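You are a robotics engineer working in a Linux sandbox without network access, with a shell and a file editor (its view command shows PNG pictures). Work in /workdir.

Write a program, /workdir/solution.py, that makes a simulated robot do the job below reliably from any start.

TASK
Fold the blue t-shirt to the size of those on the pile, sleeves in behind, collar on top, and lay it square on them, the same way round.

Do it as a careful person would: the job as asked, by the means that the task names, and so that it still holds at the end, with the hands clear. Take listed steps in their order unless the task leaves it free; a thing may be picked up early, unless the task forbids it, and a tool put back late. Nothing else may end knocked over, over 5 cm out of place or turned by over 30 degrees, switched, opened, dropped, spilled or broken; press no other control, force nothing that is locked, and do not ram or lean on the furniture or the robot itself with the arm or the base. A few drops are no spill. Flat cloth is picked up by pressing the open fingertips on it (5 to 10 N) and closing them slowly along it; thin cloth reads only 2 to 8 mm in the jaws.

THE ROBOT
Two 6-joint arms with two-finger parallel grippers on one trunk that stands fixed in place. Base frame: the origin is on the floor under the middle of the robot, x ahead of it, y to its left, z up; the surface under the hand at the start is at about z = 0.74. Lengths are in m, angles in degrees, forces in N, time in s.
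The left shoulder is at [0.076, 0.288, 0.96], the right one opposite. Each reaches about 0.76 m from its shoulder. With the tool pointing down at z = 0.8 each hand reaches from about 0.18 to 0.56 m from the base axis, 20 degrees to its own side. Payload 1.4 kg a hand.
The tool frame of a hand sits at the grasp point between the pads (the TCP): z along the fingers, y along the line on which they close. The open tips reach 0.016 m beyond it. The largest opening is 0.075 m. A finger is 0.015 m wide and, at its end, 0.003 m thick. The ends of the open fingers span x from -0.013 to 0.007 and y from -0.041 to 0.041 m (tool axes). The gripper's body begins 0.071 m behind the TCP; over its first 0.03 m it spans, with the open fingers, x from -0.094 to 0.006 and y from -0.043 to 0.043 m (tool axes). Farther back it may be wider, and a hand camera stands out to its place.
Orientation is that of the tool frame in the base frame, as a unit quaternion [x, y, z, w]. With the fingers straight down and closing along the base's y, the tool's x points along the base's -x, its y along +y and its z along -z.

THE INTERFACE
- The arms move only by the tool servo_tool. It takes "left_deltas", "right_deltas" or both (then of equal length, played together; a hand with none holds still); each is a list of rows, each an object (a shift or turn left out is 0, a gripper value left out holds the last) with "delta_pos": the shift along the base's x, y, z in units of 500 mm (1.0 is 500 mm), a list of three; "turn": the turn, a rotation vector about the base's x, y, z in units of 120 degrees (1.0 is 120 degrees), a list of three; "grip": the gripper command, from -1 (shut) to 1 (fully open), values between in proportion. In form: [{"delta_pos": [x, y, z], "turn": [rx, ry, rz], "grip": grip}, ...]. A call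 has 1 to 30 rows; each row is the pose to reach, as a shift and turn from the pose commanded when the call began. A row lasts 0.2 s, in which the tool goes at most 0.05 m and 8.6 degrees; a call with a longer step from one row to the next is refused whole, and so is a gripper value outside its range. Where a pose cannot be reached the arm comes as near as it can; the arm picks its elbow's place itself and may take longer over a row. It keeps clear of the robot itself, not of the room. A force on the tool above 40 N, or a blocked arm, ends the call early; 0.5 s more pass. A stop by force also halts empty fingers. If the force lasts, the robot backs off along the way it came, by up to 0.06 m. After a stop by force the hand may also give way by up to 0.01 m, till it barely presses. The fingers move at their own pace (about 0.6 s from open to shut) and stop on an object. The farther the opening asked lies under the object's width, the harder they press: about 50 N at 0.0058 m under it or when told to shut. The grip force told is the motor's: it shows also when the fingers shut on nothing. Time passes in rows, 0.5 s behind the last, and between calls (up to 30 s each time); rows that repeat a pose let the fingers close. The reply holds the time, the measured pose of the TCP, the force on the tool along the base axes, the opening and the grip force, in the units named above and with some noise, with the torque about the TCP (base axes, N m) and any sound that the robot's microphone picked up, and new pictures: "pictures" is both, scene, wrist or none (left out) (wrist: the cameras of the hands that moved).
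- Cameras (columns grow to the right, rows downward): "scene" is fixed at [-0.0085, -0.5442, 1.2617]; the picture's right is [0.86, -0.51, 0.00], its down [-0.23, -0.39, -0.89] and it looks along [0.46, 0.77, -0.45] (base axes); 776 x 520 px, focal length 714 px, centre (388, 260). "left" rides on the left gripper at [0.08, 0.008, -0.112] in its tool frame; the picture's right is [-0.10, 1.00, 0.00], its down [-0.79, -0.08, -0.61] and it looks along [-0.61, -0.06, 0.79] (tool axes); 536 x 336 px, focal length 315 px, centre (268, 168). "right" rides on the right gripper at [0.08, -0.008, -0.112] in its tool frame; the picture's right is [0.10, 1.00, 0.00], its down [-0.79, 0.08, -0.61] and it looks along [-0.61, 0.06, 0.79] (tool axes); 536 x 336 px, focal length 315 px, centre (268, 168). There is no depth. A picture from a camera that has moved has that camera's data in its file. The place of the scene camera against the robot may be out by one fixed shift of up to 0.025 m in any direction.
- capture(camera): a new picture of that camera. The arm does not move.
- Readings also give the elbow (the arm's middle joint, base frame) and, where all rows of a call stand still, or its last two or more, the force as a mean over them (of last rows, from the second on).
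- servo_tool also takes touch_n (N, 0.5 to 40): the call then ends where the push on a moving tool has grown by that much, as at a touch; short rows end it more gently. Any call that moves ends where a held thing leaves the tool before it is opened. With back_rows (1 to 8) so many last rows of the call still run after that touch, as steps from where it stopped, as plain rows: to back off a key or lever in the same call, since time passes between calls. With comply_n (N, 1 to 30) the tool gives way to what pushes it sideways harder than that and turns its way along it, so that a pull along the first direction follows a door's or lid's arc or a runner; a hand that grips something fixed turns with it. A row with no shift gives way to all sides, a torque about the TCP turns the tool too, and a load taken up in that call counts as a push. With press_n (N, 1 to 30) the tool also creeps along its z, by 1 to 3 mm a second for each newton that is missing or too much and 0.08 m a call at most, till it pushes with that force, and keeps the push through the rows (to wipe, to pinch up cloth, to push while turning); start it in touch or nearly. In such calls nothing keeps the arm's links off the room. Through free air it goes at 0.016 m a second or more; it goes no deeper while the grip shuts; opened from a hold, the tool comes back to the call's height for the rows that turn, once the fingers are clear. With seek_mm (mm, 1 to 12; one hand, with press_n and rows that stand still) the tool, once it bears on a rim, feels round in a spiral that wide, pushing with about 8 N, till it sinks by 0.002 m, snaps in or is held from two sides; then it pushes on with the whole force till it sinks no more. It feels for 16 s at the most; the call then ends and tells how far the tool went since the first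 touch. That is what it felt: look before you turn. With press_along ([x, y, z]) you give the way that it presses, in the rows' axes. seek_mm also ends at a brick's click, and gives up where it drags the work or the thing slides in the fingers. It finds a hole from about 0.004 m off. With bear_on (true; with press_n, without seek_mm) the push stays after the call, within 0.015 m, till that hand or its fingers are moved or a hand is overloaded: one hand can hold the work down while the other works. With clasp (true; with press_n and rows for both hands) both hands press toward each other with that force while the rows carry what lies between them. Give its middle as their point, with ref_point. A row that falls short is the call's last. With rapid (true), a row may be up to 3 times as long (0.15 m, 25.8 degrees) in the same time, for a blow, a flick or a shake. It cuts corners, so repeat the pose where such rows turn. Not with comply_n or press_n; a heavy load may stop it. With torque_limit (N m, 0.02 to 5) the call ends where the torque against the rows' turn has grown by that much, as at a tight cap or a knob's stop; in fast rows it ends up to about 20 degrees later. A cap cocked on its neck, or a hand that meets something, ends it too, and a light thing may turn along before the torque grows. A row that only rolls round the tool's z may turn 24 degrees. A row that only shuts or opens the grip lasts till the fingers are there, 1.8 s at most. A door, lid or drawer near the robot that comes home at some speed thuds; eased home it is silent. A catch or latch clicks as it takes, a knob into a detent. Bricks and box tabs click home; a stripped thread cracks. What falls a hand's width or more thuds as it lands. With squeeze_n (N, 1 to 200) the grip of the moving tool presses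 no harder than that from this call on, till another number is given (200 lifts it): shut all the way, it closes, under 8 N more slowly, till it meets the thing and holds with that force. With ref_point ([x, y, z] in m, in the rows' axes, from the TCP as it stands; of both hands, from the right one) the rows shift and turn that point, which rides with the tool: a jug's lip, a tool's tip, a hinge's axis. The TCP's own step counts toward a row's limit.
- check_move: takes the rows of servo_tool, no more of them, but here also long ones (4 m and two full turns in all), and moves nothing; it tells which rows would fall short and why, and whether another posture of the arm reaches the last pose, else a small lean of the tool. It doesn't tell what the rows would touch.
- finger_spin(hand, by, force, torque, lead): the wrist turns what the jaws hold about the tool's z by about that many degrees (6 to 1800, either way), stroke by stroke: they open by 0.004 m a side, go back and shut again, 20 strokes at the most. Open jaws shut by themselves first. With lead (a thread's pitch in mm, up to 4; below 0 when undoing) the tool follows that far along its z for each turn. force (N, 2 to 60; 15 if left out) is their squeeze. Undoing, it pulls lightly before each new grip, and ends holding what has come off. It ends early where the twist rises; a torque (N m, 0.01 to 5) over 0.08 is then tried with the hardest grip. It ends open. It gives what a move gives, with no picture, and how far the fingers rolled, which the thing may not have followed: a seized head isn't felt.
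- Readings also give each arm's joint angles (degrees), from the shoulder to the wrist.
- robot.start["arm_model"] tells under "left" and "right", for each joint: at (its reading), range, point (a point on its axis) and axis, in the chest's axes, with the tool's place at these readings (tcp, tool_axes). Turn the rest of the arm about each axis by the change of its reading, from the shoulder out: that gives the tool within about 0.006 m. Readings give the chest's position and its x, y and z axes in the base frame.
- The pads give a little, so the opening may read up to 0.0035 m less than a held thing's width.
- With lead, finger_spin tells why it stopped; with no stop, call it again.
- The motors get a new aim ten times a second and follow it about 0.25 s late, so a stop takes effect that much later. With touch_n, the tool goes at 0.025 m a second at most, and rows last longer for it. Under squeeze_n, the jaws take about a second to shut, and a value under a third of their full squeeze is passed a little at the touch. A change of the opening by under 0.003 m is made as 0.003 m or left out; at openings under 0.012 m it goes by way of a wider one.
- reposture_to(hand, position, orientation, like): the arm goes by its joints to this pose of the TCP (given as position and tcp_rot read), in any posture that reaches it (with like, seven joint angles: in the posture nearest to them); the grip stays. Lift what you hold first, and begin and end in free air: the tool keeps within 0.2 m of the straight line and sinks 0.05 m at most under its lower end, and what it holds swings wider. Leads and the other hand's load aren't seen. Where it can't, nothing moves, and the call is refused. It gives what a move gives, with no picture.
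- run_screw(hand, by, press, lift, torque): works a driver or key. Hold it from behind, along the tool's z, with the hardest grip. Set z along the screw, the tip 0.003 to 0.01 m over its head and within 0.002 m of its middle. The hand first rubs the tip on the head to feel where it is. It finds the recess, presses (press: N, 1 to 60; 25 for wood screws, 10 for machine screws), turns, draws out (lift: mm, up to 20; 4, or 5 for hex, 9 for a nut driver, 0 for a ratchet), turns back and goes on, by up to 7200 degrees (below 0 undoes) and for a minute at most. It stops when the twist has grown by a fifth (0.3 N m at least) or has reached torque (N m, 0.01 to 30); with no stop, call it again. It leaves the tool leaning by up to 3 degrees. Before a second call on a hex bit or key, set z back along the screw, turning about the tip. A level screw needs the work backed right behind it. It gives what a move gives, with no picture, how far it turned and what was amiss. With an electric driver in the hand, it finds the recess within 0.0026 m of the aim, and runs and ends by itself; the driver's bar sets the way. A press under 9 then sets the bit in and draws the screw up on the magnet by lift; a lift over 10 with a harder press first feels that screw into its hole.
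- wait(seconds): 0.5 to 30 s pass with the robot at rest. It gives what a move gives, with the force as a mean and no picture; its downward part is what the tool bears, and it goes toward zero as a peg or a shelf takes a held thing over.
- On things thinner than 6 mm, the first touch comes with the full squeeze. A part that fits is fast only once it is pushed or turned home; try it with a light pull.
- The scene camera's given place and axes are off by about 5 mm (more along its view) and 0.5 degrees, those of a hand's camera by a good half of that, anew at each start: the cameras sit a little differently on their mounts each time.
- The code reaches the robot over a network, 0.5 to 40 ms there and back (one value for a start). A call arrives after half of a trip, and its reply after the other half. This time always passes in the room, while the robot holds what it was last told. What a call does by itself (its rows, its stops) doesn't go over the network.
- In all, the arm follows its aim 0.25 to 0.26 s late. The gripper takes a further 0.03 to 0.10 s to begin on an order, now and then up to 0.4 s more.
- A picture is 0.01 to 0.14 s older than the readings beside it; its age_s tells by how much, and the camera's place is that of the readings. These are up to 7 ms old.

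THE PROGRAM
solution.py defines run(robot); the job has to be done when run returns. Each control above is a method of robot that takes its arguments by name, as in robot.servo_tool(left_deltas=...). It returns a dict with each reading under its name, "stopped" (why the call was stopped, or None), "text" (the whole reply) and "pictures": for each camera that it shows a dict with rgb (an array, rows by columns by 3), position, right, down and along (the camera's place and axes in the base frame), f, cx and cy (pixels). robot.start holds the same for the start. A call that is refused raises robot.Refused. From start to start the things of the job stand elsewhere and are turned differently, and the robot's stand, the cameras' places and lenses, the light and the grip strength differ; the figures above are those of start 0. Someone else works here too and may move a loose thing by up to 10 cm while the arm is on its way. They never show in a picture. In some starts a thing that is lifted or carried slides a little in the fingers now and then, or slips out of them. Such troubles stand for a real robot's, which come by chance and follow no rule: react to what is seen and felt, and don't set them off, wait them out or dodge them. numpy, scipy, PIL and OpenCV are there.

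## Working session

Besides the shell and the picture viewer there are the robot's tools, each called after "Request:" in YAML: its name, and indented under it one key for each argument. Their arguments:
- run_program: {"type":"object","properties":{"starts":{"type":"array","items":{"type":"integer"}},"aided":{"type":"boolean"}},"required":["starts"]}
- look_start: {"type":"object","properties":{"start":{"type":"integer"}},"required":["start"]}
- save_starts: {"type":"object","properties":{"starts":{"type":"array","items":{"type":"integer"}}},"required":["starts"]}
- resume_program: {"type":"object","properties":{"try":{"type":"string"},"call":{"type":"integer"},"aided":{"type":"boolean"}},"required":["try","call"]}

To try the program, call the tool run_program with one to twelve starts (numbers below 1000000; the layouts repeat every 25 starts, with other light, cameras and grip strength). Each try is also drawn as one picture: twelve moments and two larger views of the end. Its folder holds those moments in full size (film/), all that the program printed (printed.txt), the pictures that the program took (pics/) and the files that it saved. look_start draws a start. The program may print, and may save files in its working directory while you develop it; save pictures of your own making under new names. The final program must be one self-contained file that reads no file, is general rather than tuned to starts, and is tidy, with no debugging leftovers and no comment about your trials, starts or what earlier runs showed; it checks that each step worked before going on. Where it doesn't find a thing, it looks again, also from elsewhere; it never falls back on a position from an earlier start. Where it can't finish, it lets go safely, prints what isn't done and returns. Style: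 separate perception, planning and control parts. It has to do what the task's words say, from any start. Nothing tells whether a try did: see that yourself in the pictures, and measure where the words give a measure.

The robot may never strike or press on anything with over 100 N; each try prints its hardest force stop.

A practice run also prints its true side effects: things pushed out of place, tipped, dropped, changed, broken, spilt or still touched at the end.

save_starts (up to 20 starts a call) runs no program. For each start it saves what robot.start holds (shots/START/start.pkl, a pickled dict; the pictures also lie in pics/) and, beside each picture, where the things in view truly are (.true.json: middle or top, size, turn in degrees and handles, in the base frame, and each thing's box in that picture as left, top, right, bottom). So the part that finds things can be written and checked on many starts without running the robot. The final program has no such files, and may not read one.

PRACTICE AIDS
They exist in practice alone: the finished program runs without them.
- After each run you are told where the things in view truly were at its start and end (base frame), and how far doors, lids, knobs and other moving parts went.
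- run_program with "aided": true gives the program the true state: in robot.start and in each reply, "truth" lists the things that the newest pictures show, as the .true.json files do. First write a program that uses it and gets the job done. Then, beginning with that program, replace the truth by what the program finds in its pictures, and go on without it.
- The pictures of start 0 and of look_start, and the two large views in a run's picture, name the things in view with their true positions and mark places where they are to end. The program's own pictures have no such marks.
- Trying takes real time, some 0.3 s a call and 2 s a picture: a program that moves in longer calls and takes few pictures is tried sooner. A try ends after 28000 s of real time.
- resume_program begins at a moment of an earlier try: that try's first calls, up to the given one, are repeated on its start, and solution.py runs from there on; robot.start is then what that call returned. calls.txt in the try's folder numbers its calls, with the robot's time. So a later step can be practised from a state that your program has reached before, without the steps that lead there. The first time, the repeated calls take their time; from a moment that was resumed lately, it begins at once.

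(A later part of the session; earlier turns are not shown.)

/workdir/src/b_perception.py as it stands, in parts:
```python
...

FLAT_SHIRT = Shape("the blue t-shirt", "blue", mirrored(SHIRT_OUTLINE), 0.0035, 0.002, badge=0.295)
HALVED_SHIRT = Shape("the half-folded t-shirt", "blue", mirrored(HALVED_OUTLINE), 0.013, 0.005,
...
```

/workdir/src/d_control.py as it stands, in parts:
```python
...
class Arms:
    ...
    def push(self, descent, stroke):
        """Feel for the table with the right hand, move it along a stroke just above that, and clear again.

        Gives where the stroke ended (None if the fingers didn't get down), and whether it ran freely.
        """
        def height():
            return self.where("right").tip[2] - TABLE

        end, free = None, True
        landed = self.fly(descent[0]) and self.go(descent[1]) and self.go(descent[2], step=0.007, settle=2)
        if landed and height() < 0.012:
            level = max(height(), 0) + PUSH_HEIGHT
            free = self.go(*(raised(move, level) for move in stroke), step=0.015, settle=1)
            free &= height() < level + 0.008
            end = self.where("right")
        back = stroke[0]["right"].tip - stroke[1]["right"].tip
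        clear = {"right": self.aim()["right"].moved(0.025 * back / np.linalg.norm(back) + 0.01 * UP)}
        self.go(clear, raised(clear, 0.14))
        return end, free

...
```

```bash
cd /workdir; sed -i 's/badge=0.295/badge=0.292/' src/b_perception.py; python dev/fx.py 081; for r in runs/081_*; do grep -E "slide_pile.push " $r/log.txt | grep -E "e\[.* (9|1[0-9]|8|7)\.\]|Fz" | awk '{print}' | cut -d'|' -f2 | cut -c4-44 | grep -vE " 1[0-9][0-9]\.\] e| [23][0-9]\.\] e" | uniq | paste -s; done; grep -h ">>" runs/081*/log.txt | sed -E 's/[0-9.]+/N/g' | sort | uniq -c | cut -c1-150; grep -E "NONE|NOTHING" runs/081*/log.txt | cut -c1-150; python dev/ev.py src 081 | tail -15
```

```text
081_334 -104,97 -97,-82 95,91 106,-86 neck 109,-6 top 35 mid 11 tips [60, -40] over [-3 -0 4 -4] err -8,-2 -1 
081_1011 -108,89 -102,-85 96,96 109,-81 neck 108,0 top 31 mid 10 tips [66, -34] over [-3 -3 4 -7] err -3,-1 0 
081_20 -97,113 -121,-82 95,84 99,-90 neck 103,-10 top 33 mid 10 tips [62, -27] over [-12 8 16 -4] err -5,-1 1 
081_223 -101,97 -109,-80 98,97 104,-89 neck 112,-2 top 34 mid 11 tips [65, -35] over [ -9 -3 10 -10] err -3,0 0 
081_1035 -104,89 -106,-81 102,88 109,-89 neck 111,-1 top 27 mid 10 tips [64, -44] over [-0 2 1 -7] err -5,-1 -0 
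081_218 -98,97 -111,-82 102,91 107,-95 neck 112,-6 top 28 mid 10 tips [62, -38] over [-3 -3 1 -1] err -2,1 0 
081_1034 -105,94 -108,-72 93,90 97,-94 neck 103,-9 top 32 mid 10 tips [66, -44] over [-6 -0 1 1] err -4,0 -1 
081_214 -111,82 -119,-89 89,94 97,-91 neck 103,-1 top 32 mid 10 tips [58, -41] over [-12 5 -1 -4] err -2,-4 1 
081_15 -111,87 -113,-86 96,92 102,-92 neck 106,-5 top 30 mid 10 tips [60, -39] over [-9 -3 4 -4] err 0,0 -0 
081_131 -102,87 -101,-75 110,88 115,-87 neck 118,2 top 36 mid 11 tips [67, -39] over [ -0 -9 7 -10] err -2,4 0 
081_1012 -110,86 -113,-83 96,93 107,-84 neck 106,-3 top 27 mid 10 tips [64, -38] over [-3 -0 1 -4] err -1,-1 0 
081_349 -104,95 -105,-85 108,90 118,-86 neck 118,-6 top 31 mid 11 tips [69, -30] over [-3 -9 10 -7] err -2,2 0 
[ 376. -558. 3.] e[-1. 0. 13.] 0.2d Fz 6.	[ 360. -239. 8.] e[ 1. -5. -2.] 1.0d Fz -	[314. -10. 4.] e[-0. 1. 14.] 0.5d Fz 6.4 	[ 357. -338. 10.] e[-0. 5. -1.] 1.2d Fz -
[ 334. -562. 5.] e[ 2. -1. 15.] 0.6d Fz 6	[ 361. -239. 12.] e[ 2. -5. 1.] 1.2d Fz 0	[307. -12. 4.] e[ 1. -1. 14.] 0.6d Fz 8.0	[ 315. -341. 7.] e[-0. 5. -4.] 0.8d Fz 0.
[ 386. -459. 6.] e[ 2. -0. 16.] 0.5d Fz 8	[ 362. -238. 11.] e[ 2. -4. -2.] 0.9d Fz 	[302. -10. 8.] e[ 3. 2. 18.] 0.7d Fz 8.2 	[ 371. -236. 12.] e[ 3. 8. -4.] 1.3d Fz -
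[ 333. -507. 3.] e[ 2. -1. 13.] 0.5d Fz 7	[ 362. -238. 10.] e[ 3. -4. 0.] 1.2d Fz -	[302. -12. 4.] e[-3. 1. 14.] 0.6d Fz 7.8 	[ 312. -285. 8.] e[-3. 5. -3.] 0.8d Fz -0
[ 386. -509. 2.] e[ 1. -2. 13.] 0.8d Fz 7	[ 361. -239. 7.] e[ 1. -5. -3.] 1.2d Fz -	[304. -7. 4.] e[-1. 2. 14.] 0.6d Fz 7.0 g	[ 366. -286. 7.] e[-1. 6. -4.] 1.3d Fz -0
[ 330. -671. 9.] e[-0. -2. 19.] 0.3d Fz 5	[ 363. -286. 17.] e[ 6. -7. 1.] 1.7d Fz 2	[ 363. -272. 16.] e[ 3. -6. 0.] 1.3d Fz 1	[297. -40. 5.] e[ 1. 3. 15.] 0.4d Fz 8.4 	[ 320. -405. 10.] e[-0. 5. -2.] 1.1d Fz -	[ 314. -447. 10.] e[-2. 6. -2.] 1.2d Fz 0
[ 330. -613. 5.] e[ 1. -3. 15.] 0.8d Fz 6	[ 364. -239. 15.] e[ 5. -5. 3.] 1.7d Fz -	[ 364. -238. 14.] e[ 5. -4. 1.] 1.4d Fz 2	[303. -9. 4.] e[ 2. 2. 14.] 0.6d Fz 6.9 g	[ 316. -360. 11.] e[ 0. 5. -0.] 1.0d Fz -	[ 312. -390. 10.] e[ 1. 4. -1.] 1.1d Fz 1
[ 430. -510. 3.] e[ 2. -1. 13.] 0.6d Fz 5	[ 361. -239. 8.] e[ 2. -5. -2.] 1.1d Fz -	[319. -10. 4.] e[ 1. 2. 15.] 0.6d Fz 7.2 	[ 412. -284. 14.] e[4. 9. 3.] 1.8d Fz 2.2
[ 386. -512. 4.] e[ 2. -2. 14.] 0.5d Fz 6	[ 360. -238. 10.] e[ 1. -4. -1.] 0.7d Fz 	[303. -6. 3.] e[ 1. 1. 13.] 0.4d Fz 5.9 g	[ 367. -290. 9.] e[ 1. 5. -1.] 1.1d Fz -0
[ 334. -561. 2.] e[ 1. -2. 12.] 0.7d Fz 5	[ 363. -240. 11.] e[ 4. -6. 2.] 1.7d Fz 2	[304. -12. 0.] e[ 1. 1. 10.] 0.5d Fz 5.5 	[ 318. -338. 4.] e[ 0. 5. -3.] 1.0d Fz 1.
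[ 381. -453. 1.] e[ 3. -2. 11.] 0.4d Fz 5	[ 361. -239. 7.] e[ 1. -5. -1.] 0.9d Fz -	[306. -14. 2.] e[ 1. 1. 12.] 0.4d Fz 6.3 	[ 363. -229. 7.] e[ 0. 6. -2.] 1.2d Fz -2
[ 336. -612. 5.] e[ 1. 0. 15.] 0.2d Fz 6.	[ 360. -238. 12.] e[ 1. -4. -1.] 1.0d Fz 	[ 360. -238. 12.] e[ 1. -4. -0.] 1.0d Fz 	[307. -5. 5.] e[ 0. 1. 15.] 0.4d Fz 7.1 g	[ 322. -364. 10.] e[ 2. 5. -3.] 1.1d Fz 0	[ 315. -392. 9.] e[ 0. 6. -3.] 1.1d Fz 0.
      9   >> left hand out of reach, approached as far as the arm can: row N (row N: the arm would meet the robot's body; short by N m and N degrees)
      1   >> stopped in row N (left hand): the held thing left the tool; the commanded pose is now the measured one
      2   >> stopped in row N (right hand): the held thing left the tool; the commanded pose is now the measured one
runs/081_start1034/log.txt:LOC the pile [2] NONE (0.372 -0.337 0.8) sup 0.47 spread 4.5 err [-4.9 -2.1] -0.2
runs/081_start1035/log.txt:COL [15] NONE
runs/081_start131/log.txt:COL [17] NONE
runs/081_start223/log.txt:COL [17] NONE
runs/081_start334/log.txt:LOC the pile [2] NONE (0.373 -0.335 1.3) sup 0.45 spread 5.0 err [-4.  -0.4] 0.3
runs/081_start349/log.txt:COL [17] NONE
81_start1011  0.99 0.96 0.95 [-1.  -0.2  0.4] | 1.00 5.6 [209.  -0.] 0.82 7.1 [214.  -2.]
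81_start1012  1.00 0.97 0.93 [-3.1  1.3 -0.2] | 1.00 5.7 [212.   5.] 0.89 6.8 [216.  -6.]
81_start1034  0.99 0.97 0.91 [-1.7  1.1 -1.3] | 1.00 5.5 [215.  10.] 0.84 7.8 [222.   6.]
81_start1035  0.99 0.96 0.98 [-5.1 -1.1 -0.1] | 0.95 5.9 [213.  16.] 0.94 6.2 [222. -10.]
081_start131  0.99 0.97 0.95 [-3.5  2.8  0.1] | 0.98 5.6 [214.  14.] 0.91 6.9 [215. -18.]
/081_start15  0.98 0.96 0.91 [-2.9  2.2 -1.3] | 1.00 5.8 [212.  -0.] 0.83 7.4 [214.  -2.]
/081_start20  0.99 0.96 0.98 [-2.7 -1.8 -0.5] | 1.00 5.5 [215.   2.] 0.92 6.6 [222.   2.]
081_start214  0.99 0.97 0.97 [ 2.  -1.4  0.4] | 1.00 5.5 [213.   6.] 0.87 7.5 [216.   5.]
081_start218  0.99 0.96 0.96 [-6.6 -1.6 -0.2] | 0.95 5.9 [218.  17.] 0.88 7.1 [220. -10.]
081_start223  1.00 0.98 0.98 [-4.3 -1.  -0.8] | 1.00 5.5 [216.   7.] 0.94 6.0 [224.  -7.]
081_start334  0.98 0.95 0.91 [-2.1 -2.  -0.4] | 1.00 5.7 [211.  10.] 0.94 6.2 [226.  -0.]
081_start349  0.98 0.97 0.92 [-5.3  2.3  0. ] | 0.95 5.9 [216.   4.] 0.91 7.0 [220. -15.]
[-3.   0.1 -0.3] [2.2 1.7 0.5]
[213.7   7.5] [2.5 5.6]
[219.2  -4.8] [3.9 7.4]
```

View /workdir/v/a.png

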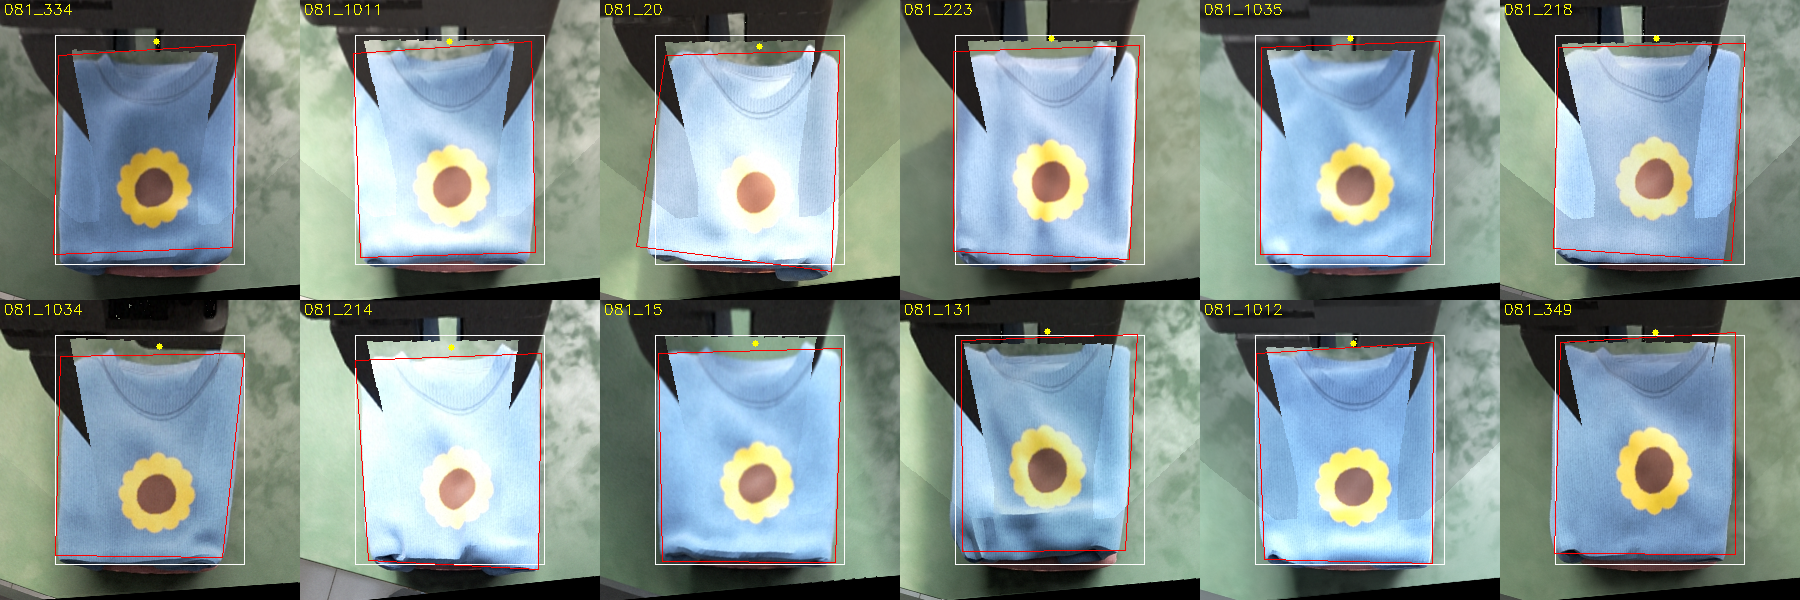

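```bash
cd /workdir; sed -i 's/if landed and height() < 0.012:/if landed and height() < 0.014:/' src/d_control.py; grep -E "pinch|carry|COL|LOC the half|plough|lift_out|pat" runs/081_start20/log.txt | cut -c1-190; cat dev/side.py | head -20; cat dev/half.py | head -30
```

```text
#6 t=19 fold.take.pinch | l [397. 78. 21.] e[ 1. -1. -0.] 0.0d Fz 0.5 gap 0.0600 0N | r [ 399. -207. 25.] e[ 2. -0. 3.] 0.5d Fz 1.4 gap 0.0600 0N
#7 t=22 fold.take.pinch | l [397. 78. 4.] e[ 13. -10. 20.] 3.3d Fz 9.1 gap 0.0600 0N | r [ 398. -207. 2.] e[14. 4. 14.] 2.9d Fz 8.2 gap 0.0600 0N
#8 t=24 fold.take.pinch | l [395. 78. 3.] e[ 11. -10. 20.] 2.7d Fz 8.4 gap 0.0084 2N | r [ 394. -209. 2.] e[10. 2. 14.] 1.9d Fz 8.9 gap 0.0079 4N
#9 t=25 take.pinch.grip | l [395. 77. 3.] e[ 11. -11. 20.] 3.1d Fz 9.1 gap 0.0038 41N | r [ 395. -209. 2.] e[11. 1. 14.] 2.0d Fz 9.2 gap 0.0034 57N
#10 t=31 fold_in_half.fold.carry | l [445. 249. 241.] e[ 1. -3. 1.] 1.0d Fz -0.9 gap 0.0036 40N | r [666. 63. 236.] e[-1. -2. -4.] 1.4d Fz -1.1 gap 0.0031 57N
#11 t=34 fold_in_half.fold.carry | l [313. 93. 24.] e[5. 2. 2.] 0.9d Fz 0.8 gap 0.0036 41N | r [533. -90. 28.] e[1. 6. 6.] 1.6d Fz -0.4 gap 0.0031 57N
#12 t=35 fold_in_half.plough.grip | l [311. 92. 22.] e[3. 1. 0.] 0.4d Fz 0.5 gap 0.0197 0N | r [530. -93. 26.] e[-2. 3. 4.] 0.7d Fz 0.4 gap 0.0202 0N
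#13 t=37 fold_shirt.fold_in_half.plough | l [275. 53. 10.] e[-1. 0. 1.] 0.4d Fz 1.4 gap 0.0197 0N | r [ 498. -133. 7.] e[-2. 2. -2.] 0.5d Fz -3.5 gap 0.0202 0N
#14 t=39 fold_shirt.fold_in_half.plough | l [276. 54. 166.] e[ 0. 0. -3.] 0.7d Fz 0.4 gap 0.0197 0N | r [ 498. -135. 163.] e[-1. -0. -6.] 0.6d Fz -1.6 gap 0.0202 0N
LOC the half-folded t-shirt [7] ok (0.403 -0.016 48.8) sup 1.00 spread 5.5 neck [215.3   2.3]
LOC the half-folded t-shirt [13] ok (0.396 -0.018 47.9) sup 0.92 spread 6.6 neck [222.3   2.3]
COL [14] [5. 5.] 6.0 neck [35.8 -6.5]
#32 t=90 fold.take.pinch | l [439. 179. 25.] e[-2. -2. 2.] 0.2d Fz -0.6 gap 0.0646 0N | r [336. 57. 27.] e[-2. -4. 1.] 0.4d Fz -0.3 gap 0.0650 0N
#33 t=93 fold.take.pinch | l [441. 179. 4.] e[13. -6. 18.] 2.8d Fz 7.4 gap 0.0646 0N | r [339. 61. 8.] e[17. 21. 28.] 5.4d Fz 10.0 gap 0.0650 0N
#34 t=96 fold.take.pinch | l [438. 180. 4.] e[10. -5. 18.] 2.4d Fz 7.9 gap 0.0084 4N | r [341. 66. 8.] e[19. 26. 28.] 6.7d Fz 6.6 gap 0.0094 8N
#35 t=97 take.pinch.grip | l [438. 180. 4.] e[11. -5. 18.] 2.5d Fz 7.2 gap 0.0055 48N | r [342. 65. 8.] e[19. 26. 28.] 6.8d Fz 8.2 gap 0.0067 45N
#36 t=103 fold_onto_pile.fold.carry | l [380. -32. 369.] e[-6. -1. -3.] 1.7d Fz 3.6 gap 0.0055 48N | r [238. -77. 402.] e[ 8. 1. -0.] 1.6d Fz 0.9 gap 0.0062 43N
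#37 t=110 fold_onto_pile.fold.carry | l [391. -80. 77.] e[-4. -4. -1.] 0.8d Fz -0.6 gap 0.0055 47N | r [ 243. -119. 81.] e[4. 4. 4.] 1.5d Fz 0.8 gap 0.0062 43N
#38 t=111 fold_onto_pile.fold.carry | l [387. -69. 66.] e[-3. -5. -2.] 0.8d Fz -0.5 gap 0.0055 48N | r [ 239. -107. 72.] e[4. 3. 4.] 1.8d Fz 0.3 gap 0.0062 43N
#39 t=116 smooth.lift_out.grip | l [388. -66. 64.] e[-3. -3. -4.] 0.9d Fz -0.1 gap 0.0305 0N | r [ 238. -109. 71.] e[3. 1. 3.] 1.3d Fz 0.5 gap 0.0302 0N
#40 t=118 fold_onto_pile.smooth.lift_out | l [386. -61. 102.] e[-3. -1. -6.] 0.8d Fz -1.9 gap 0.0305 0N | r [ 233. -107. 105.] e[-1. -1. -3.] 0.4d Fz -2.4 gap 0.0302 0N
#41 t=119 fold_onto_pile.smooth.pat | l [385. -51. 102.] e[-1. -2. -1.] 0.5d Fz 0.2 gap 0.0089 0N | r [231. -96. 109.] e[ 0. -1. 1.] 0.0d Fz -0.1 gap 0.0086 0N
#42 t=122 fold_onto_pile.smooth.pat | l [388. -52. 51.] e[ 2. -3. 8.] 1.0d Fz 3.4 gap 0.0089 0N | r [232. -94. 51.] e[1. 1. 3.] 0.3d Fz 2.2 gap 0.0086 0N
#43 t=123 fold_onto_pile.smooth.pat | l [385. -49. 99.] e[-1. -1. -4.] 0.5d Fz -2.2 gap 0.0089 0N | r [229. -97. 105.] e[-2. -2. -3.] 0.6d Fz -1.8 gap 0.0086 0N
#46 t=131 fold_onto_pile.smooth.pat | r [ 264. -230. 115.] e[ 1. -0. 1.] 0.4d Fz 1.8 gap 0.0197 0N
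#47 t=134 fold_onto_pile.smooth.pat | r [ 264. -230. 56.] e[ 1. -1. 2.] 0.2d Fz 2.6 gap 0.0194 0N
#48 t=135 fold_onto_pile.smooth.pat | r [ 261. -231. 113.] e[-1. -1. -1.] 0.5d Fz -3.2 gap 0.0197 0N
#49 t=137 fold_onto_pile.smooth.pat | r [ 318. -143. 111.] e[ 1. -1. 1.] 0.5d Fz -0.6 gap 0.0146 0N
#50 t=140 fold_onto_pile.smooth.pat | r [ 319. -142. 53.] e[2. 0. 3.] 0.3d Fz 1.9 gap 0.0146 0N
#51 t=141 fold_onto_pile.smooth.pat | r [ 316. -143. 107.] e[-1. -1. -3.] 0.6d Fz -2.7 gap 0.0146 0N
COL [15] [ 10. -13.] 3.0 neck [28.   0.9]
COL [17] [ 11. -13.] -9.0 neck [26.2  6.5]
"""side.py RUN...: scene pictures of the final packet, zoomed"""
import cv2,glob,numpy as np,sys,os
sys.path.insert(0,'/workdir/dev'); from common import *
ims=[]
for r in sys.argv[1:]:
  for d in sorted(glob.glob(f'/workdir/runs/{r}*'),key=os.path.getmtime):
    fs=glob.glob(d+'/snap_*final_scene.jpg') or sorted(glob.glob(d+'/film/*'))[10:11]; im=cv2.imread(fs[0])
    h=cv2.cvtColor(im,cv2.COLOR_BGR2HSV); m=((h[...,0]>95)&(h[...,0]<115)&(h[...,1]>50)&(h[...,2]>120)).astype('u1'); m=cv2.morphologyEx(m,cv2.MORPH_OPEN,np.ones((5,5)))
    n,lab,stats,cen=cv2.connectedComponentsWithStats(m); cx,cy=cen[1+stats[1:,4].argmax()].astype(int) if n>1 else (300,300)
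    im=cv2.copyMakeBorder(im,200,200,200,200,0); c=im[cy+200-110:cy+200+130,cx+200-140:cx+200+140]; c=cv2.resize(c,(420,360),interpolation=cv2.INTER_CUBIC); cv2.putText(c,d.split('/')[-1].replace('start',''),(3,14),0,.5,(0,255,255),1); ims.append(c)
cv2.imwrite('/workdir/v/a.png',tile(ims,int(os.environ.get('COLS',4))))
"""half.py RUN starts: top-down of the halved shirt"""
import sys,re; sys.path.insert(0,'/workdir/dev'); from rec import *
run=sys.argv[1]; ims=[]; res=0.0013
for st in sys.argv[2:]:
    R=recs(run,st); L=open(f'/workdir/runs/{run}_start{st}/log.txt').read(); m=re.findall(r'LOC the half-folded t-shirt \[(\d+)\] ok \(([-\d. ]+)\)',L)
    r=R[int(m[0][0])]; F=Frame(*map(float,m[0][1].split())); v=View(r['reading'],r['hand'])
    U,V=np.meshgrid(np.arange(0.27,-0.04,-res),np.arange(0.29,-0.29,-res),indexing='ij')
    px=v.project(np.dstack([F.world(np.dstack([U,V])),np.full(U.shape,0.75)]),r['mean'][Calibration.part(r['hand'])]).astype('f4')-.5
    im=cv2.remap(np.ascontiguousarray(r['reading']['pictures'][r['hand']]['rgb']),px[...,0],px[...,1],cv2.INTER_CUBIC)[...,::-1].copy()
    q=lambda uv:(int((0.29-uv[1])/res),int((0.27-uv[0])/res)); b=r['truth']['blue']
    for c in b['own_corners']: cv2.circle(im,q(F.local(c[:2])),3,(0,0,255),-1)
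    cv2.putText(im,st,(3,14),0,.5,(0,255,255),1); ims.append(im)
    gaps=[re.findall(r'gap (\S+)',l) for l in L.split('\n') if 'take.pinch.grip' in l]
    print(st,'(%.3f %.3f %.0f)'%F,(F.local(np.array(b['own_corners'])[:,:2])*1000).round().astype(int).tolist(),'top',round(b['top_z']*1000-740),gaps)
cv2.imwrite('/workdir/v/a.png',tile(ims,4))
```

```bash
cd /workdir; for r in runs/081_* runs/072_*; do echo -n "${r:5} "; grep -E "take.pinch.grip|fold_onto_pile.fold.carry" $r/log.txt | sed -E 's/.*\| l .* gap ([0-9.]+) .*\| r .* gap ([0-9.]+) .*/\1,\2/; s/0\.00//g' | tr '\n' ' '; echo; done
```

```text
081_start1011 38,32 80,89 53,84 53,61 53,61 
081_start1012 48,38 80,77 58,74 58,74 58,74 
081_start1034 37,36 73,82 50,78 50,77 50,77 
081_start1035 46,36 78,48 77,48 77,46 77,46 
081_start131 40,37 74,82 70,78 70,78 70,78 
081_start15 36,40 61,84 61,80 61,80 59,80 
081_start20 38,34 55,67 55,62 55,62 55,62 
081_start214 37,37 67,85 67,81 67,78 67,78 
081_start218 38,38 69,74 67,70 66,70 66,70 
081_start223 40,40 79,86 79,83 79,59 79,59 
081_start334 34,38 80,49 76,49 76,49 76,49 
081_start349 34,46 84,65 57,61 53,61 53,61 
072_start325 38,38 80,74 80,70 58,70 58,70 
072_start326 42,35 53,84 53,80 53,80 53,80 
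072_start328 37,37 85,87 57,83 57,83 57,83 
072_start329 39,39 83,88 78,57 78,57 78,57 
072_start332 34,38 87,53 84,53 61,53 61,53 
072_start334 42,42 61,49 61,46 57,46 57,46 
072_start338 37,37 58,58 58,58 58,54 58,54 
072_start339 36,38 67,80 65,74 65,74 65,74 
072_start340 45,36 56,59 53,56 53,56 53,56 
072_start341 38,41 82,84 77,77 77,77 77,77 
072_start348 37,38 70,56 67,53 67,53 67,51 
072_start349 34,38 65,53 61,53 61,53 61,53 
```

```bash
cd /workdir && cat build.sh && wc -l src/*.py && cat src/a_geometry.py src/b_perception.py
```

```text
#!/bin/sh
cd /workdir
if [ "$1" = final ]; then cat src/[a-e]_*.py > solution.py; else cat src/[a-e]_*.py src/y_vars.py src/z_hook.py > solution.py; fi
python -c "import solution"
  142 src/a_geometry.py
  316 src/b_perception.py
  279 src/c_planning.py
  215 src/d_control.py
  248 src/e_job.py
    1 src/y_vars.py
   68 src/z_hook.py
 1269 total
"""Fold the blue t-shirt and lay it on the pile.

The shirt is folded by hanging it from a fold line and laying it down again, first across
(hem half behind), then lengthwise (sleeves behind). The second lay is made straight onto the
pile. Both hands are needed for it, so the pile is slid to where both reach, and back afterwards.

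Parts: geometry, perception, planning, control, job. Lengths are in m, angles in degrees.
"""
import re
from typing import NamedTuple

import cv2
import numpy as np
from scipy.linalg import block_diag
from scipy.ndimage import gaussian_filter1d, map_coordinates, minimum_filter1d
from scipy.spatial.transform import Rotation


class Unfinished(Exception):
    """The job cannot go on; the message says why."""


# ======================================================================================
# Geometry
# ======================================================================================

HANDS = ("left", "right")
TABLE = 0.74
UP = np.array([0.0, 0.0, 1.0])
TIP = 0.016                                   # from the TCP to the fingertips
WIDE_OPEN = 0.075
SHOULDER = {"left": np.array([0.06, 0.3, 0.96]), "right": np.array([0.06, -0.3, 0.96])}
UPPER_ARM, FOREARM, WRIST_LINK = 0.264, 0.2523, 0.0738
WRIST_TO_TIP = np.array([0.0435, 0.0, 0.1827])    # tool axes
TIP_TO_CAMERA = np.array([0.08, 0.0, -0.128])
ELBOW_BEND = 13.77                            # the forearm's crank at a reading of zero


def heading(angle):
    return np.array([np.cos(np.radians(angle)), np.sin(np.radians(angle))])


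def bearing(direction):
    return float(np.degrees(np.arctan2(direction[1], direction[0])))


def turn(vector):
    return Rotation.from_rotvec(vector, degrees=True).as_matrix()


def turn_between(a, b):
    return Rotation.from_matrix(b @ a.T).as_rotvec(degrees=True)


class Frame(NamedTuple):
    """Where a garment lies: u runs towards its collar, v to the left of that."""
    x: float
    y: float
    angle: float

    @property
    def xy(self):
        return np.array([self.x, self.y])

    @property
    def axes(self):
        return np.array([heading(self.angle), heading(self.angle + 90)])

    def world(self, points):
        return self.xy + np.asarray(points) @ self.axes

    def local(self, points):
        return (np.asarray(points) - self.xy) @ self.axes.T

    def shifted(self, u, v=0.0):
        return Frame(*self.world((u, v)), self.angle)

    def distance(self, other, span=0.15):
        """How far a point within `span` of the origin moves between the two frames."""
        return np.linalg.norm(self.xy - other.xy) + span * np.radians(abs(self.angle - other.angle))


class Pose(NamedTuple):
    """A hand: the point between its fingertips and the tool's axes as columns."""
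    tip: np.ndarray
    rot: np.ndarray

    def moved(self, shift, rotation=(0, 0, 0)):
        return Pose(self.tip + shift, turn(rotation) @ self.rot)

    def towards(self, other, distance, angle):
        shift, rotation = other.tip - self.tip, turn_between(self.rot, other.rot)
        return self.moved(shift * distance / max(np.linalg.norm(shift), distance, 1e-9),
                          rotation * angle / max(np.linalg.norm(rotation), angle, 1e-9))


def hand_pose(xy, height, yaw, tilt=(0, 0)):
    """Fingers down, camera looking along `yaw`, tips swung out by the level vector `tilt`."""
    rot = turn([tilt[1], -tilt[0], 0]) @ turn([0, 0, yaw]) @ np.diag([-1.0, 1.0, -1.0])
    return Pose(np.array([xy[0], xy[1], TABLE + height]), rot)


def read_pose(reading, hand):
    rot = Rotation.from_quat(reading[hand + "_tcp_rot"]).as_matrix()
    return Pose(np.array(reading[hand + "_position"]) + TIP * rot[:, 2], rot)


class Posture:
    """The joints of an arm at a pose: their angles, axes and lever on the fingertips."""

    def __init__(self, hand, pose):
        base, along = SHOULDER[hand], pose.rot[:, 2]
        wrist = pose.tip - pose.rot @ WRIST_TO_TIP
        azimuth = bearing(wrist - base)
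        out, self.side = np.append(heading(azimuth), 0), np.append(heading(azimuth + 90), 0)
        pitch = np.arctan2(along @ out, along[2]) % (2 * np.pi)
        link = np.sin(pitch) * out + np.cos(pitch) * UP
        shoulder, knuckle = base + 0.02 * out, wrist - WRIST_LINK * link
        span = knuckle - shoulder
        self.stretch = np.linalg.norm(span)
        self.camera_room = np.linalg.norm(pose.tip + pose.rot @ TIP_TO_CAMERA - shoulder)
        bend = np.arccos(np.clip((self.stretch ** 2 - UPPER_ARM ** 2 - FOREARM ** 2)
                                 / (2 * UPPER_ARM * FOREARM), -1, 1))
        lift = (np.arctan2(span @ out, span[2])
                - np.arctan2(FOREARM * np.sin(bend), UPPER_ARM + FOREARM * np.cos(bend)))
        elbow = shoulder + UPPER_ARM * (np.sin(lift) * out + np.cos(lift) * UP)
        swing = np.cross(link, self.side)
        self.elbow = np.degrees(bend) + ELBOW_BEND
        self.wrist = np.degrees(pitch - lift) - self.elbow
        self.roll = bearing([-swing @ pose.rot[:, 0], swing @ pose.rot[:, 1]])
        self.axes = np.array([UP, self.side, self.side, self.side, swing, along])
        self.levers = np.cross(self.axes, pose.tip - [base, shoulder, elbow, knuckle, wrist, wrist])

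    @property
    def reachable(self):
        return self.stretch < 0.497 and self.camera_room > 0.09 and self.wrist < 83 and self.elbow < 170

    def effect(self, changes):
        """Shift and turn of the fingertips for small changes of the joint angles."""
        return np.radians(changes) @ self.levers, changes @ self.axes


# ======================================================================================
# Perception
# ======================================================================================

def mirrored(half):
    """A whole outline from its left half, which runs from the near edge to the collar."""
    return np.array(half + [(u, -v, *rest) for u, v, *rest in half[::-1] if v], float)


class Shape:
    """What a garment looks like from above, in its own frame.

    The outline's points are u, v and height; `firm` tells which of them keep their place and
    `slack` how well. `top` is the height of the upper face, `badge` the u of its printed flower.
    """
    BADGE_RADIUS, HEART_RADIUS = 0.0383, 0.0205      # the flower, and its dark heart

    def __init__(self, name, colour, outline, top, slack, badge=None, firm=lambda u, v: True):
        self.name, self.colour, self.outline = name, colour, outline[:, :2]
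        self.top, self.slack, self.badge = top, slack, badge
        marks = []                                    # u, v, height, direction of the edge
        for a, b in zip(outline, np.roll(outline, -1, 0)):
            count = max(1, int(np.linalg.norm(b - a) / 0.008))
            points = a + np.outer((np.arange(count) + 0.5) / count, b - a)
            marks += [(*point, *heading(bearing(b - a))) for point in points if firm(*point[:2])]
        rim = len(marks)
        if badge is not None:
            marks += [(*((badge, 0) + self.HEART_RADIUS * heading(angle)), top, *heading(angle + 90))
                      for angle in np.linspace(0, 360, 32, endpoint=False)]
        self.marks, self.printed = np.array(marks), np.arange(len(marks)) >= rim
        self.middle = (outline[:, 0].min() + outline[:, 0].max()) / 2

    def edge(self, frame, along=0.0):
        """Points on the edges of the colour, which lies to the right of their direction."""
        return np.c_[frame.world(self.marks[:, :2] + along * self.marks[:, 3:]), TABLE + self.marks[:, 2]]

    def template(self, angle, cell):
        """Positive on the garment, negative round it and on its print; centred on its middle."""
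        frame = Frame(0, 0, angle).shifted(-self.middle)
        outline = frame.world(self.outline) / cell
        half = int(np.abs(outline).max()) + 9
        inside = np.zeros((2 * half + 1,) * 2, np.uint8)
        cv2.fillPoly(inside, [np.round(outline + half).astype(np.int32)], 1)
        template = np.where(inside, 1.0, -1.5) * cv2.dilate(inside, np.ones((15, 15), np.uint8))
        if self.badge is not None:
            centre = np.round(frame.world((self.badge, 0)) / cell + half).astype(int)
            cv2.circle(template, tuple(centre.tolist()), round(self.BADGE_RADIUS / cell), -3.0, -1)
        return template.astype(np.float32)


SHIRT_OUTLINE = [(u, v, 0.0035) for u, v in [(0, 0.1674), (0.265, 0.168), (0.2487, 0.206), (0.3435, 0.265),
                                             (0.4016, 0.1656), (0.44, 0.07), (0.449, 0.058), (0.435, 0)]]
HALVED_OUTLINE = [(u, v, 0.007) for u, v in [(0, 0.165), (0.03, 0.195), (0.125, 0.22), (0.2, 0.16),
                                             (0.218, 0.069), (0.227, 0.059), (0.214, 0)]]
PILE_OUTLINE = [(-0.1126, 0.05, 0.03), (-0.1027, 0.086, 0.032), (0.088, 0.0936, 0.0325),
                (0.099, 0.059, 0.034), (0.113, 0.0535, 0.0245), (0.1, 0, 0.022)]
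PILE_HEIGHT, PILE_WIDTH, PILE_LENGTH = 0.042, 0.189, 0.229
# The seams round the collar, from its middle: two in front and two at the back of the neck.
COLLAR_SEAMS = [[(0.033, 0.063), (0.013, 0.057), (-0.007, 0.047), (-0.025, 0.028), (-0.031, 0.014), (-0.033, 0)],
                [(-0.004, 0.044), (-0.019, 0.028), (-0.0255, 0.014), (-0.0275, 0)],
                [(0.023, 0.04), (0.02, 0.02), (0.019, 0)], [(0.017, 0.036), (0.014, 0.02), (0.013, 0)]]

FLAT_SHIRT = Shape("the blue t-shirt", "blue", mirrored(SHIRT_OUTLINE), 0.0035, 0.002, badge=0.292)
HALVED_SHIRT = Shape("the half-folded t-shirt", "blue", mirrored(HALVED_OUTLINE), 0.013, 0.005,
                     badge=0.07, firm=lambda u, v: u < 0.01 and abs(v) < 0.13)
PILE = Shape("the pile", "pink", mirrored(PILE_OUTLINE), 0.033, 0.002)
PACKET = Shape("the folded t-shirt", "blue", mirrored([(-0.115, 0.096, 0.06), (0.1, 0.096, 0.06)]), 0.066, 0.01,
               badge=-0.04)
COLLAR_ON_HALVED, COLLAR_ON_PACKET = 0.181, 0.07       # u of the collar's middle
NECK = (0.033, 0)                                      # from there to the top edge
PACKET_HEIGHT = 0.056                                  # the folded shirt's edge on the pile


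class Calibration:
    """How the arms and their cameras differ from the readings, as a Gaussian belief.

    For each hand: six joint offsets, a shift of the whole arm, and the camera's turn and shift
    on its mount. Straight ahead of its shoulder a hand is very nearly where it is read to be.
    """
    SPREAD = np.array([0.6, 0.5, 0.5, 3.5, 2, 4] + [0.03] * 3 + [0.35] * 3 + [0.0025] * 3)
    DRIFT = np.array([0.05] * 6 + [0] * 9)
    AHEAD_SPREAD = 0.003

    def __init__(self):
        blocks = []
        for hand in HANDS:
            ahead = Posture(hand, hand_pose((0.47, SHOULDER[hand][1]), 0.1, 0))
            tip = np.c_[np.radians(ahead.levers).T, np.eye(3), np.zeros((3, 6))] / self.AHEAD_SPREAD
            blocks.append(np.linalg.inv(np.diag(self.SPREAD ** -2) + tip.T @ tip))
        self.covariance = block_diag(*blocks)
        self.mean = np.zeros(len(self.covariance))

    @staticmethod
    def part(hand):
        return np.arange(15) + 15 * HANDS.index(hand)

    def of(self, hand):
        return self.mean[self.part(hand)]

    def error(self, hand, pose):
        """Shift and turn from where a hand is read to be to where it is."""
        shift, rotation = Posture(hand, pose).effect(self.of(hand)[:6])
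        return shift + self.of(hand)[6:9], rotation

    def truly(self, hand, pose):
        return pose.moved(*self.error(hand, pose))

    def reading(self, hand, pose):
        """What a hand reads when it truly is at the pose."""
        guess = pose
        for _ in range(2):
            guess = pose.moved(*np.negative(self.error(hand, guess)))
        return guess

    def learn(self, mean, covariance):
        self.mean, self.covariance = mean, covariance + np.diag(np.tile(self.DRIFT, 2) ** 2)


class View:
    """One picture of a hand's camera."""
    FINGER = np.array([(0.007, 0, 0.016), (-0.013, 0, 0.016), (0.007, 0.0035, 0.016),
                       (0.006, 0, -0.071), (-0.07, 0, -0.071), (0.006, 0.0285, -0.06)])
    PALM = np.array([(0.006, 0.12, -0.062), (0.006, -0.12, -0.062), (-0.09, 0.14, -0.1), (-0.09, -0.14, -0.1)])

    def __init__(self, reading, hand):
        picture = reading["pictures"][hand]
        self.hand, self.pose = hand, read_pose(reading, hand)
        self.posture = Posture(hand, self.pose)
        self.eye = np.array(picture["position"])
        self.axes = np.array([picture["right"], picture["down"], picture["along"]])
        self.focal, self.centre = picture["f"], np.array([picture["cx"], picture["cy"]])
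        rgb = cv2.GaussianBlur(picture["rgb"].astype(np.float32), (0, 0), 0.8)
        gripper = self._gripper(rgb.shape[:2], reading[hand + "_finger_gap"])
        self.clear = 1.0 - cv2.dilate(gripper, np.ones((23, 23), np.uint8))
        self.clear[[0, -1]] = self.clear[:, [0, -1]] = 0
        red, green, blue = np.moveaxis(np.log(rgb + 4), 2, 0)
        self.contrast = {"blue": blue - 0.75 * green, "pink": red - 0.75 * green, "print": 0.5 * green}
        blueness = blue - 0.5 * (green + red)
        blueness -= np.clip(np.median(blueness[gripper > 0]), -0.1, 0.1)
        tints = {"blue": np.tanh((blueness - 0.16) / 0.1),
                 "pink": np.tanh((red + 0.7 * blue - 1.7 * green - 0.08) / 0.08)}
        burnt = {"blue": rgb[..., 2] > 250, "pink": rgb[..., 0] > 250}
        self.evidence = {c: np.where(burnt[c], np.maximum(tints[c], 0), tints[c]) for c in tints}
        lines = cv2.morphologyEx(red, cv2.MORPH_BLACKHAT, np.ones((9, 9), np.uint8))
        cloth = cv2.erode((self.evidence["blue"] >= 0).astype(np.uint8), np.ones((5, 5), np.uint8))
        self.evidence["seam"] = np.tanh(lines / 0.15) * cloth

    def _gripper(self, size, gap):
        mask = np.zeros(size, np.uint8)
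        finger = self.FINGER + (0, gap / 2, 0)
        for part in (finger, finger * (1, -1, 1), self.PALM):
            pixels = self.project(self.pose.tip + (part - (0, 0, TIP)) @ self.pose.rot.T, np.zeros(15))
            cv2.fillConvexPoly(mask, cv2.convexHull(pixels.astype(np.int32)), 1)
        return mask

    def camera(self, errors, wobble=0.0):
        """The camera's true place and axes, given this arm's part of the calibration."""
        shift, rotation = self.posture.effect(errors[:6])
        swing = turn(rotation + wobble)
        eye = self.pose.tip + shift + errors[6:9] + swing @ (self.eye - self.pose.tip + self.pose.rot @ errors[12:])
        return eye, self.axes @ (swing @ turn(self.pose.rot @ errors[9:12])).T

    def project(self, points, errors, wobble=0.0):
        eye, axes = self.camera(errors, wobble)
        local = (points - eye) @ axes.T
        return self.centre + self.focal * local[..., :2] / np.maximum(local[..., 2:], 1e-3)

    @staticmethod
    def sample(image, pixels, order=1):
        return map_coordinates(image, [pixels[..., 1] - 0.5, pixels[..., 0] - 0.5], order=order)

    def edges(self, shape, pixels, normals, window):
        """For each mark of a shape: is it in sight, is there an edge within the window, and how far out."""
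        steps = np.arange(-window - 4, window + 5)
        probes = pixels[:, None] + steps[None, :, None] * normals[:, None]
        profiles = [self.sample(self.contrast[cue], probes) for cue in ("print", shape.colour)]
        drop = -gaussian_filter1d(np.where(shape.printed[:, None], *profiles), 1.3, axis=1, order=1)
        clear = minimum_filter1d(self.sample(self.clear, probes, 0), 7, axis=1)
        drop, clear, steps = (drop * clear)[:, 3:-3], clear[:, 3:-3], steps[3:-3]
        best = 1 + drop[:, 1:-1].argmax(1)
        before, peak, after = (drop[np.arange(len(drop)), best + k] for k in (-1, 0, 1))
        offset = steps[best] + 0.5 * (before - after) / np.minimum(before - 2 * peak + after, -1e-6)
        in_sight = clear[:, window + 1] > 0
        found = in_sight & (peak > 0.022) & (np.minimum(before, after) > 0) & (peak >= np.maximum(before, after))
        return in_sight, found, np.where(found, offset, 0.0)


def evidence_map(views, calibration, colour, places, height):
    """How much the given places look like that colour: 1 surely, -1 surely not, 0 unseen."""
    points = np.dstack([places, np.full(places.shape[:2], TABLE + height)])
    total, seen = np.zeros(places.shape[:2]), np.zeros(places.shape[:2])
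    for view in views:
        pixels = view.project(points, calibration.of(view.hand))
        clear = view.sample(view.clear, pixels, 0)
        total += clear * view.sample(view.evidence[colour], pixels)
        seen += clear
    return (total / np.maximum(seen, 1)).astype(np.float32)


def search(shape, views, calibration, near=None, cell=0.005):
    """The rough frame of a shape on the table, preferring places near an earlier frame, or None."""
    places = np.dstack(np.meshgrid(np.arange(0.1, 0.9, cell), np.arange(-0.8, 0.7, cell)))
    evidence = evidence_map(views, calibration, shape.colour, places, shape.top)
    evidence = np.maximum(evidence, 0.25 * evidence)      # the colour counts for more than its absence
    pull, ahead = 0.0, 0.0
    if near is not None:
        pull, ahead = np.linalg.norm(places - near.world((shape.middle, 0)), axis=2) / 0.1, near.angle
    best = (0.05, None)
    for angle in ahead + np.arange(-45, 46, 3):
        template = shape.template(angle, cell)
        score = cv2.filter2D(evidence, -1, template, borderType=cv2.BORDER_CONSTANT) / np.abs(template).sum()
        score = score - 0.02 * (pull + abs(angle - ahead) / 45)
        cell_index = np.unravel_index(score.argmax(), score.shape)
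        if score[cell_index] > best[0]:
            best = (score[cell_index], Frame(*places[cell_index], angle).shifted(-shape.middle))
    return best[1]


class Sighting(NamedTuple):
    frame: Frame
    support: float          # share of the outline in sight that lies on an edge
    spread: float           # how well the frame is pinned down
    mean: np.ndarray        # the calibration that goes with the frame
    covariance: np.ndarray


def fit(shape, frame, views, calibration, adjust):
    """Lay the shape's outline on the edges in the views; with `adjust` the calibration may give."""
    prior = np.r_[frame, calibration.mean, np.zeros(3 * len(views))]
    arms = slice(3, 3 + len(calibration.mean))      # the state: frame, calibration, each view's wobble
    information = block_diag(np.diag(np.array([0.03, 0.03, 8]) ** -2),
                             np.linalg.inv(calibration.covariance) * (1 if adjust else 1e8),
                             np.eye(3 * len(views)) / 0.25 ** 2)
    state = prior.copy()
    for window in (36, 28, 20, 12, 8, 5, 4, 4):
        rows, offsets, sighted = [], [], 0
        for number, view in enumerate(views):
            own = np.r_[0:3, arms.start + calibration.part(view.hand), arms.stop + 3 * number + np.arange(3)]

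            def outline(values, along=0.0):
                return view.project(shape.edge(Frame(*values[:3]), along), values[3:-3], values[-3:])

            pixels = outline(state[own])
            along = outline(state[own], 0.002) - pixels
            normals = along[:, ::-1] * (1, -1) / (np.linalg.norm(along, axis=1, keepdims=True) + 1e-9)
            distance = np.linalg.norm(shape.edge(Frame(*state[:3])) - view.eye, axis=1)
            noise = np.hypot(1.5, shape.slack * view.focal / distance)
            in_sight, found, offset = view.edges(shape, pixels, normals, max(window, int(2 * noise.mean())))
            slopes = np.zeros((len(pixels), len(state)))
            for index, nudge in zip(own, 1e-6 * np.eye(len(own))):
                slopes[:, index] = ((outline(state[own] + nudge) - pixels) * normals).sum(1) / 1e-6
            rows.append((slopes / noise[:, None])[found])
            offsets.append((offset / noise)[found])
            sighted += in_sight.sum()
        rows, offsets, step = np.vstack(rows), np.concatenate(offsets), np.zeros(len(state))
        for _ in range(6):
            weights = 1 / (1 + ((offsets - rows @ step) / (window / 6)) ** 2)
            hessian = rows.T @ (rows * weights[:, None]) + information
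            step = np.linalg.solve(hessian, rows.T @ (offsets * weights) + information @ (prior - state))
        state += step
    support = (np.abs(offsets - rows @ step) < 1).sum() / max(sighted, 40)
    spreads = np.sqrt(np.diag(np.linalg.inv(hessian[:3, :3])))
    spread = np.hypot(*spreads[:2]) + 0.15 * np.radians(spreads[2])
    return Sighting(Frame(*state[:3]), support, spread, state[arms], np.linalg.inv(hessian)[arms, arms])


def locate(shape, views, calibration, near=None, adjust=False):
    """The frame of a shape in the views, or None where they don't show it clearly."""
    starts = [start for start in (search(shape, views, calibration, near), near) if start]
    if not starts:
        return None
    best = max((fit(shape, start, views, calibration, adjust) for start in starts), key=lambda s: s.support)
    inside = best.frame.world(np.linspace(shape.outline, (shape.middle, 0), 12)[1:7])
    colour = evidence_map(views, calibration, shape.colour, inside, shape.top).mean()
    if best.support < 0.5 or best.spread > 0.006 + shape.slack or colour < -0.1:
        return None
    if adjust:
        calibration.learn(best.mean, best.covariance)
    return best.frame


def find_collar(views, calibration, near, height, reach=0.05, cell=0.001):
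    """The frame of the collar's middle within `reach` of a guess, or None where its seams don't show."""
    def fine_lines(image):
        return cv2.GaussianBlur(image, (0, 0), 0.0016 / cell) - cv2.GaussianBlur(image, (0, 0), 0.006 / cell)

    half = np.round(np.array([0.05, 0.075]) / cell).astype(int)
    u, v = (cell * np.arange(-size, size + 1) for size in half + round(reach / cell))
    places = near.world(np.dstack(np.meshgrid(u, v)))
    evidence = fine_lines(evidence_map(views, calibration, "seam", places, height))
    best = (0.3, None)
    for angle in range(-12, 13, 3):
        template = np.zeros(2 * half[::-1] + 1, np.float32)
        for seam in COLLAR_SEAMS:
            points = Frame(0, 0, angle).world(mirrored(seam)) / cell + half
            cv2.polylines(template, [np.round(points).astype(np.int32)], False, 1.0, 2)
        score = cv2.matchTemplate(evidence + 1e-4, fine_lines(template), cv2.TM_CCORR_NORMED)
        row, column = np.unravel_index(score.argmax(), score.shape)
        if score[row, column] > best[0]:
            best = (score[row, column], Frame(*places[row + half[1], column + half[0]], near.angle + angle))
    return best[1]


def overhang(views, calibration, pile, cell=0.003):
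    """How far the blue cloth on the pile reaches beyond its far, near, left and right edge, or None."""
    steps = np.arange(-0.3, 0.3, cell)
    local = np.dstack(np.meshgrid(steps, steps))
    blue = evidence_map(views, calibration, "blue", pile.world(local), PACKET_HEIGHT) > 0.3
    blue = cv2.morphologyEx(blue.astype(np.uint8), cv2.MORPH_OPEN, np.ones((3, 3), np.uint8))
    labels = cv2.connectedComponents(blue)[1]
    on_pile = labels[(np.abs(local) < (PILE_LENGTH / 2, PILE_WIDTH / 2)).all(2) & (blue > 0)]
    cloth = local[np.isin(labels, on_pile)]
    if not len(cloth):
        return None
    (far, left), (near, right) = cloth.max(0), -cloth.min(0)
    return np.array([far, near, left, right]) - np.repeat([PILE_LENGTH, PILE_WIDTH], 2) / 2
```

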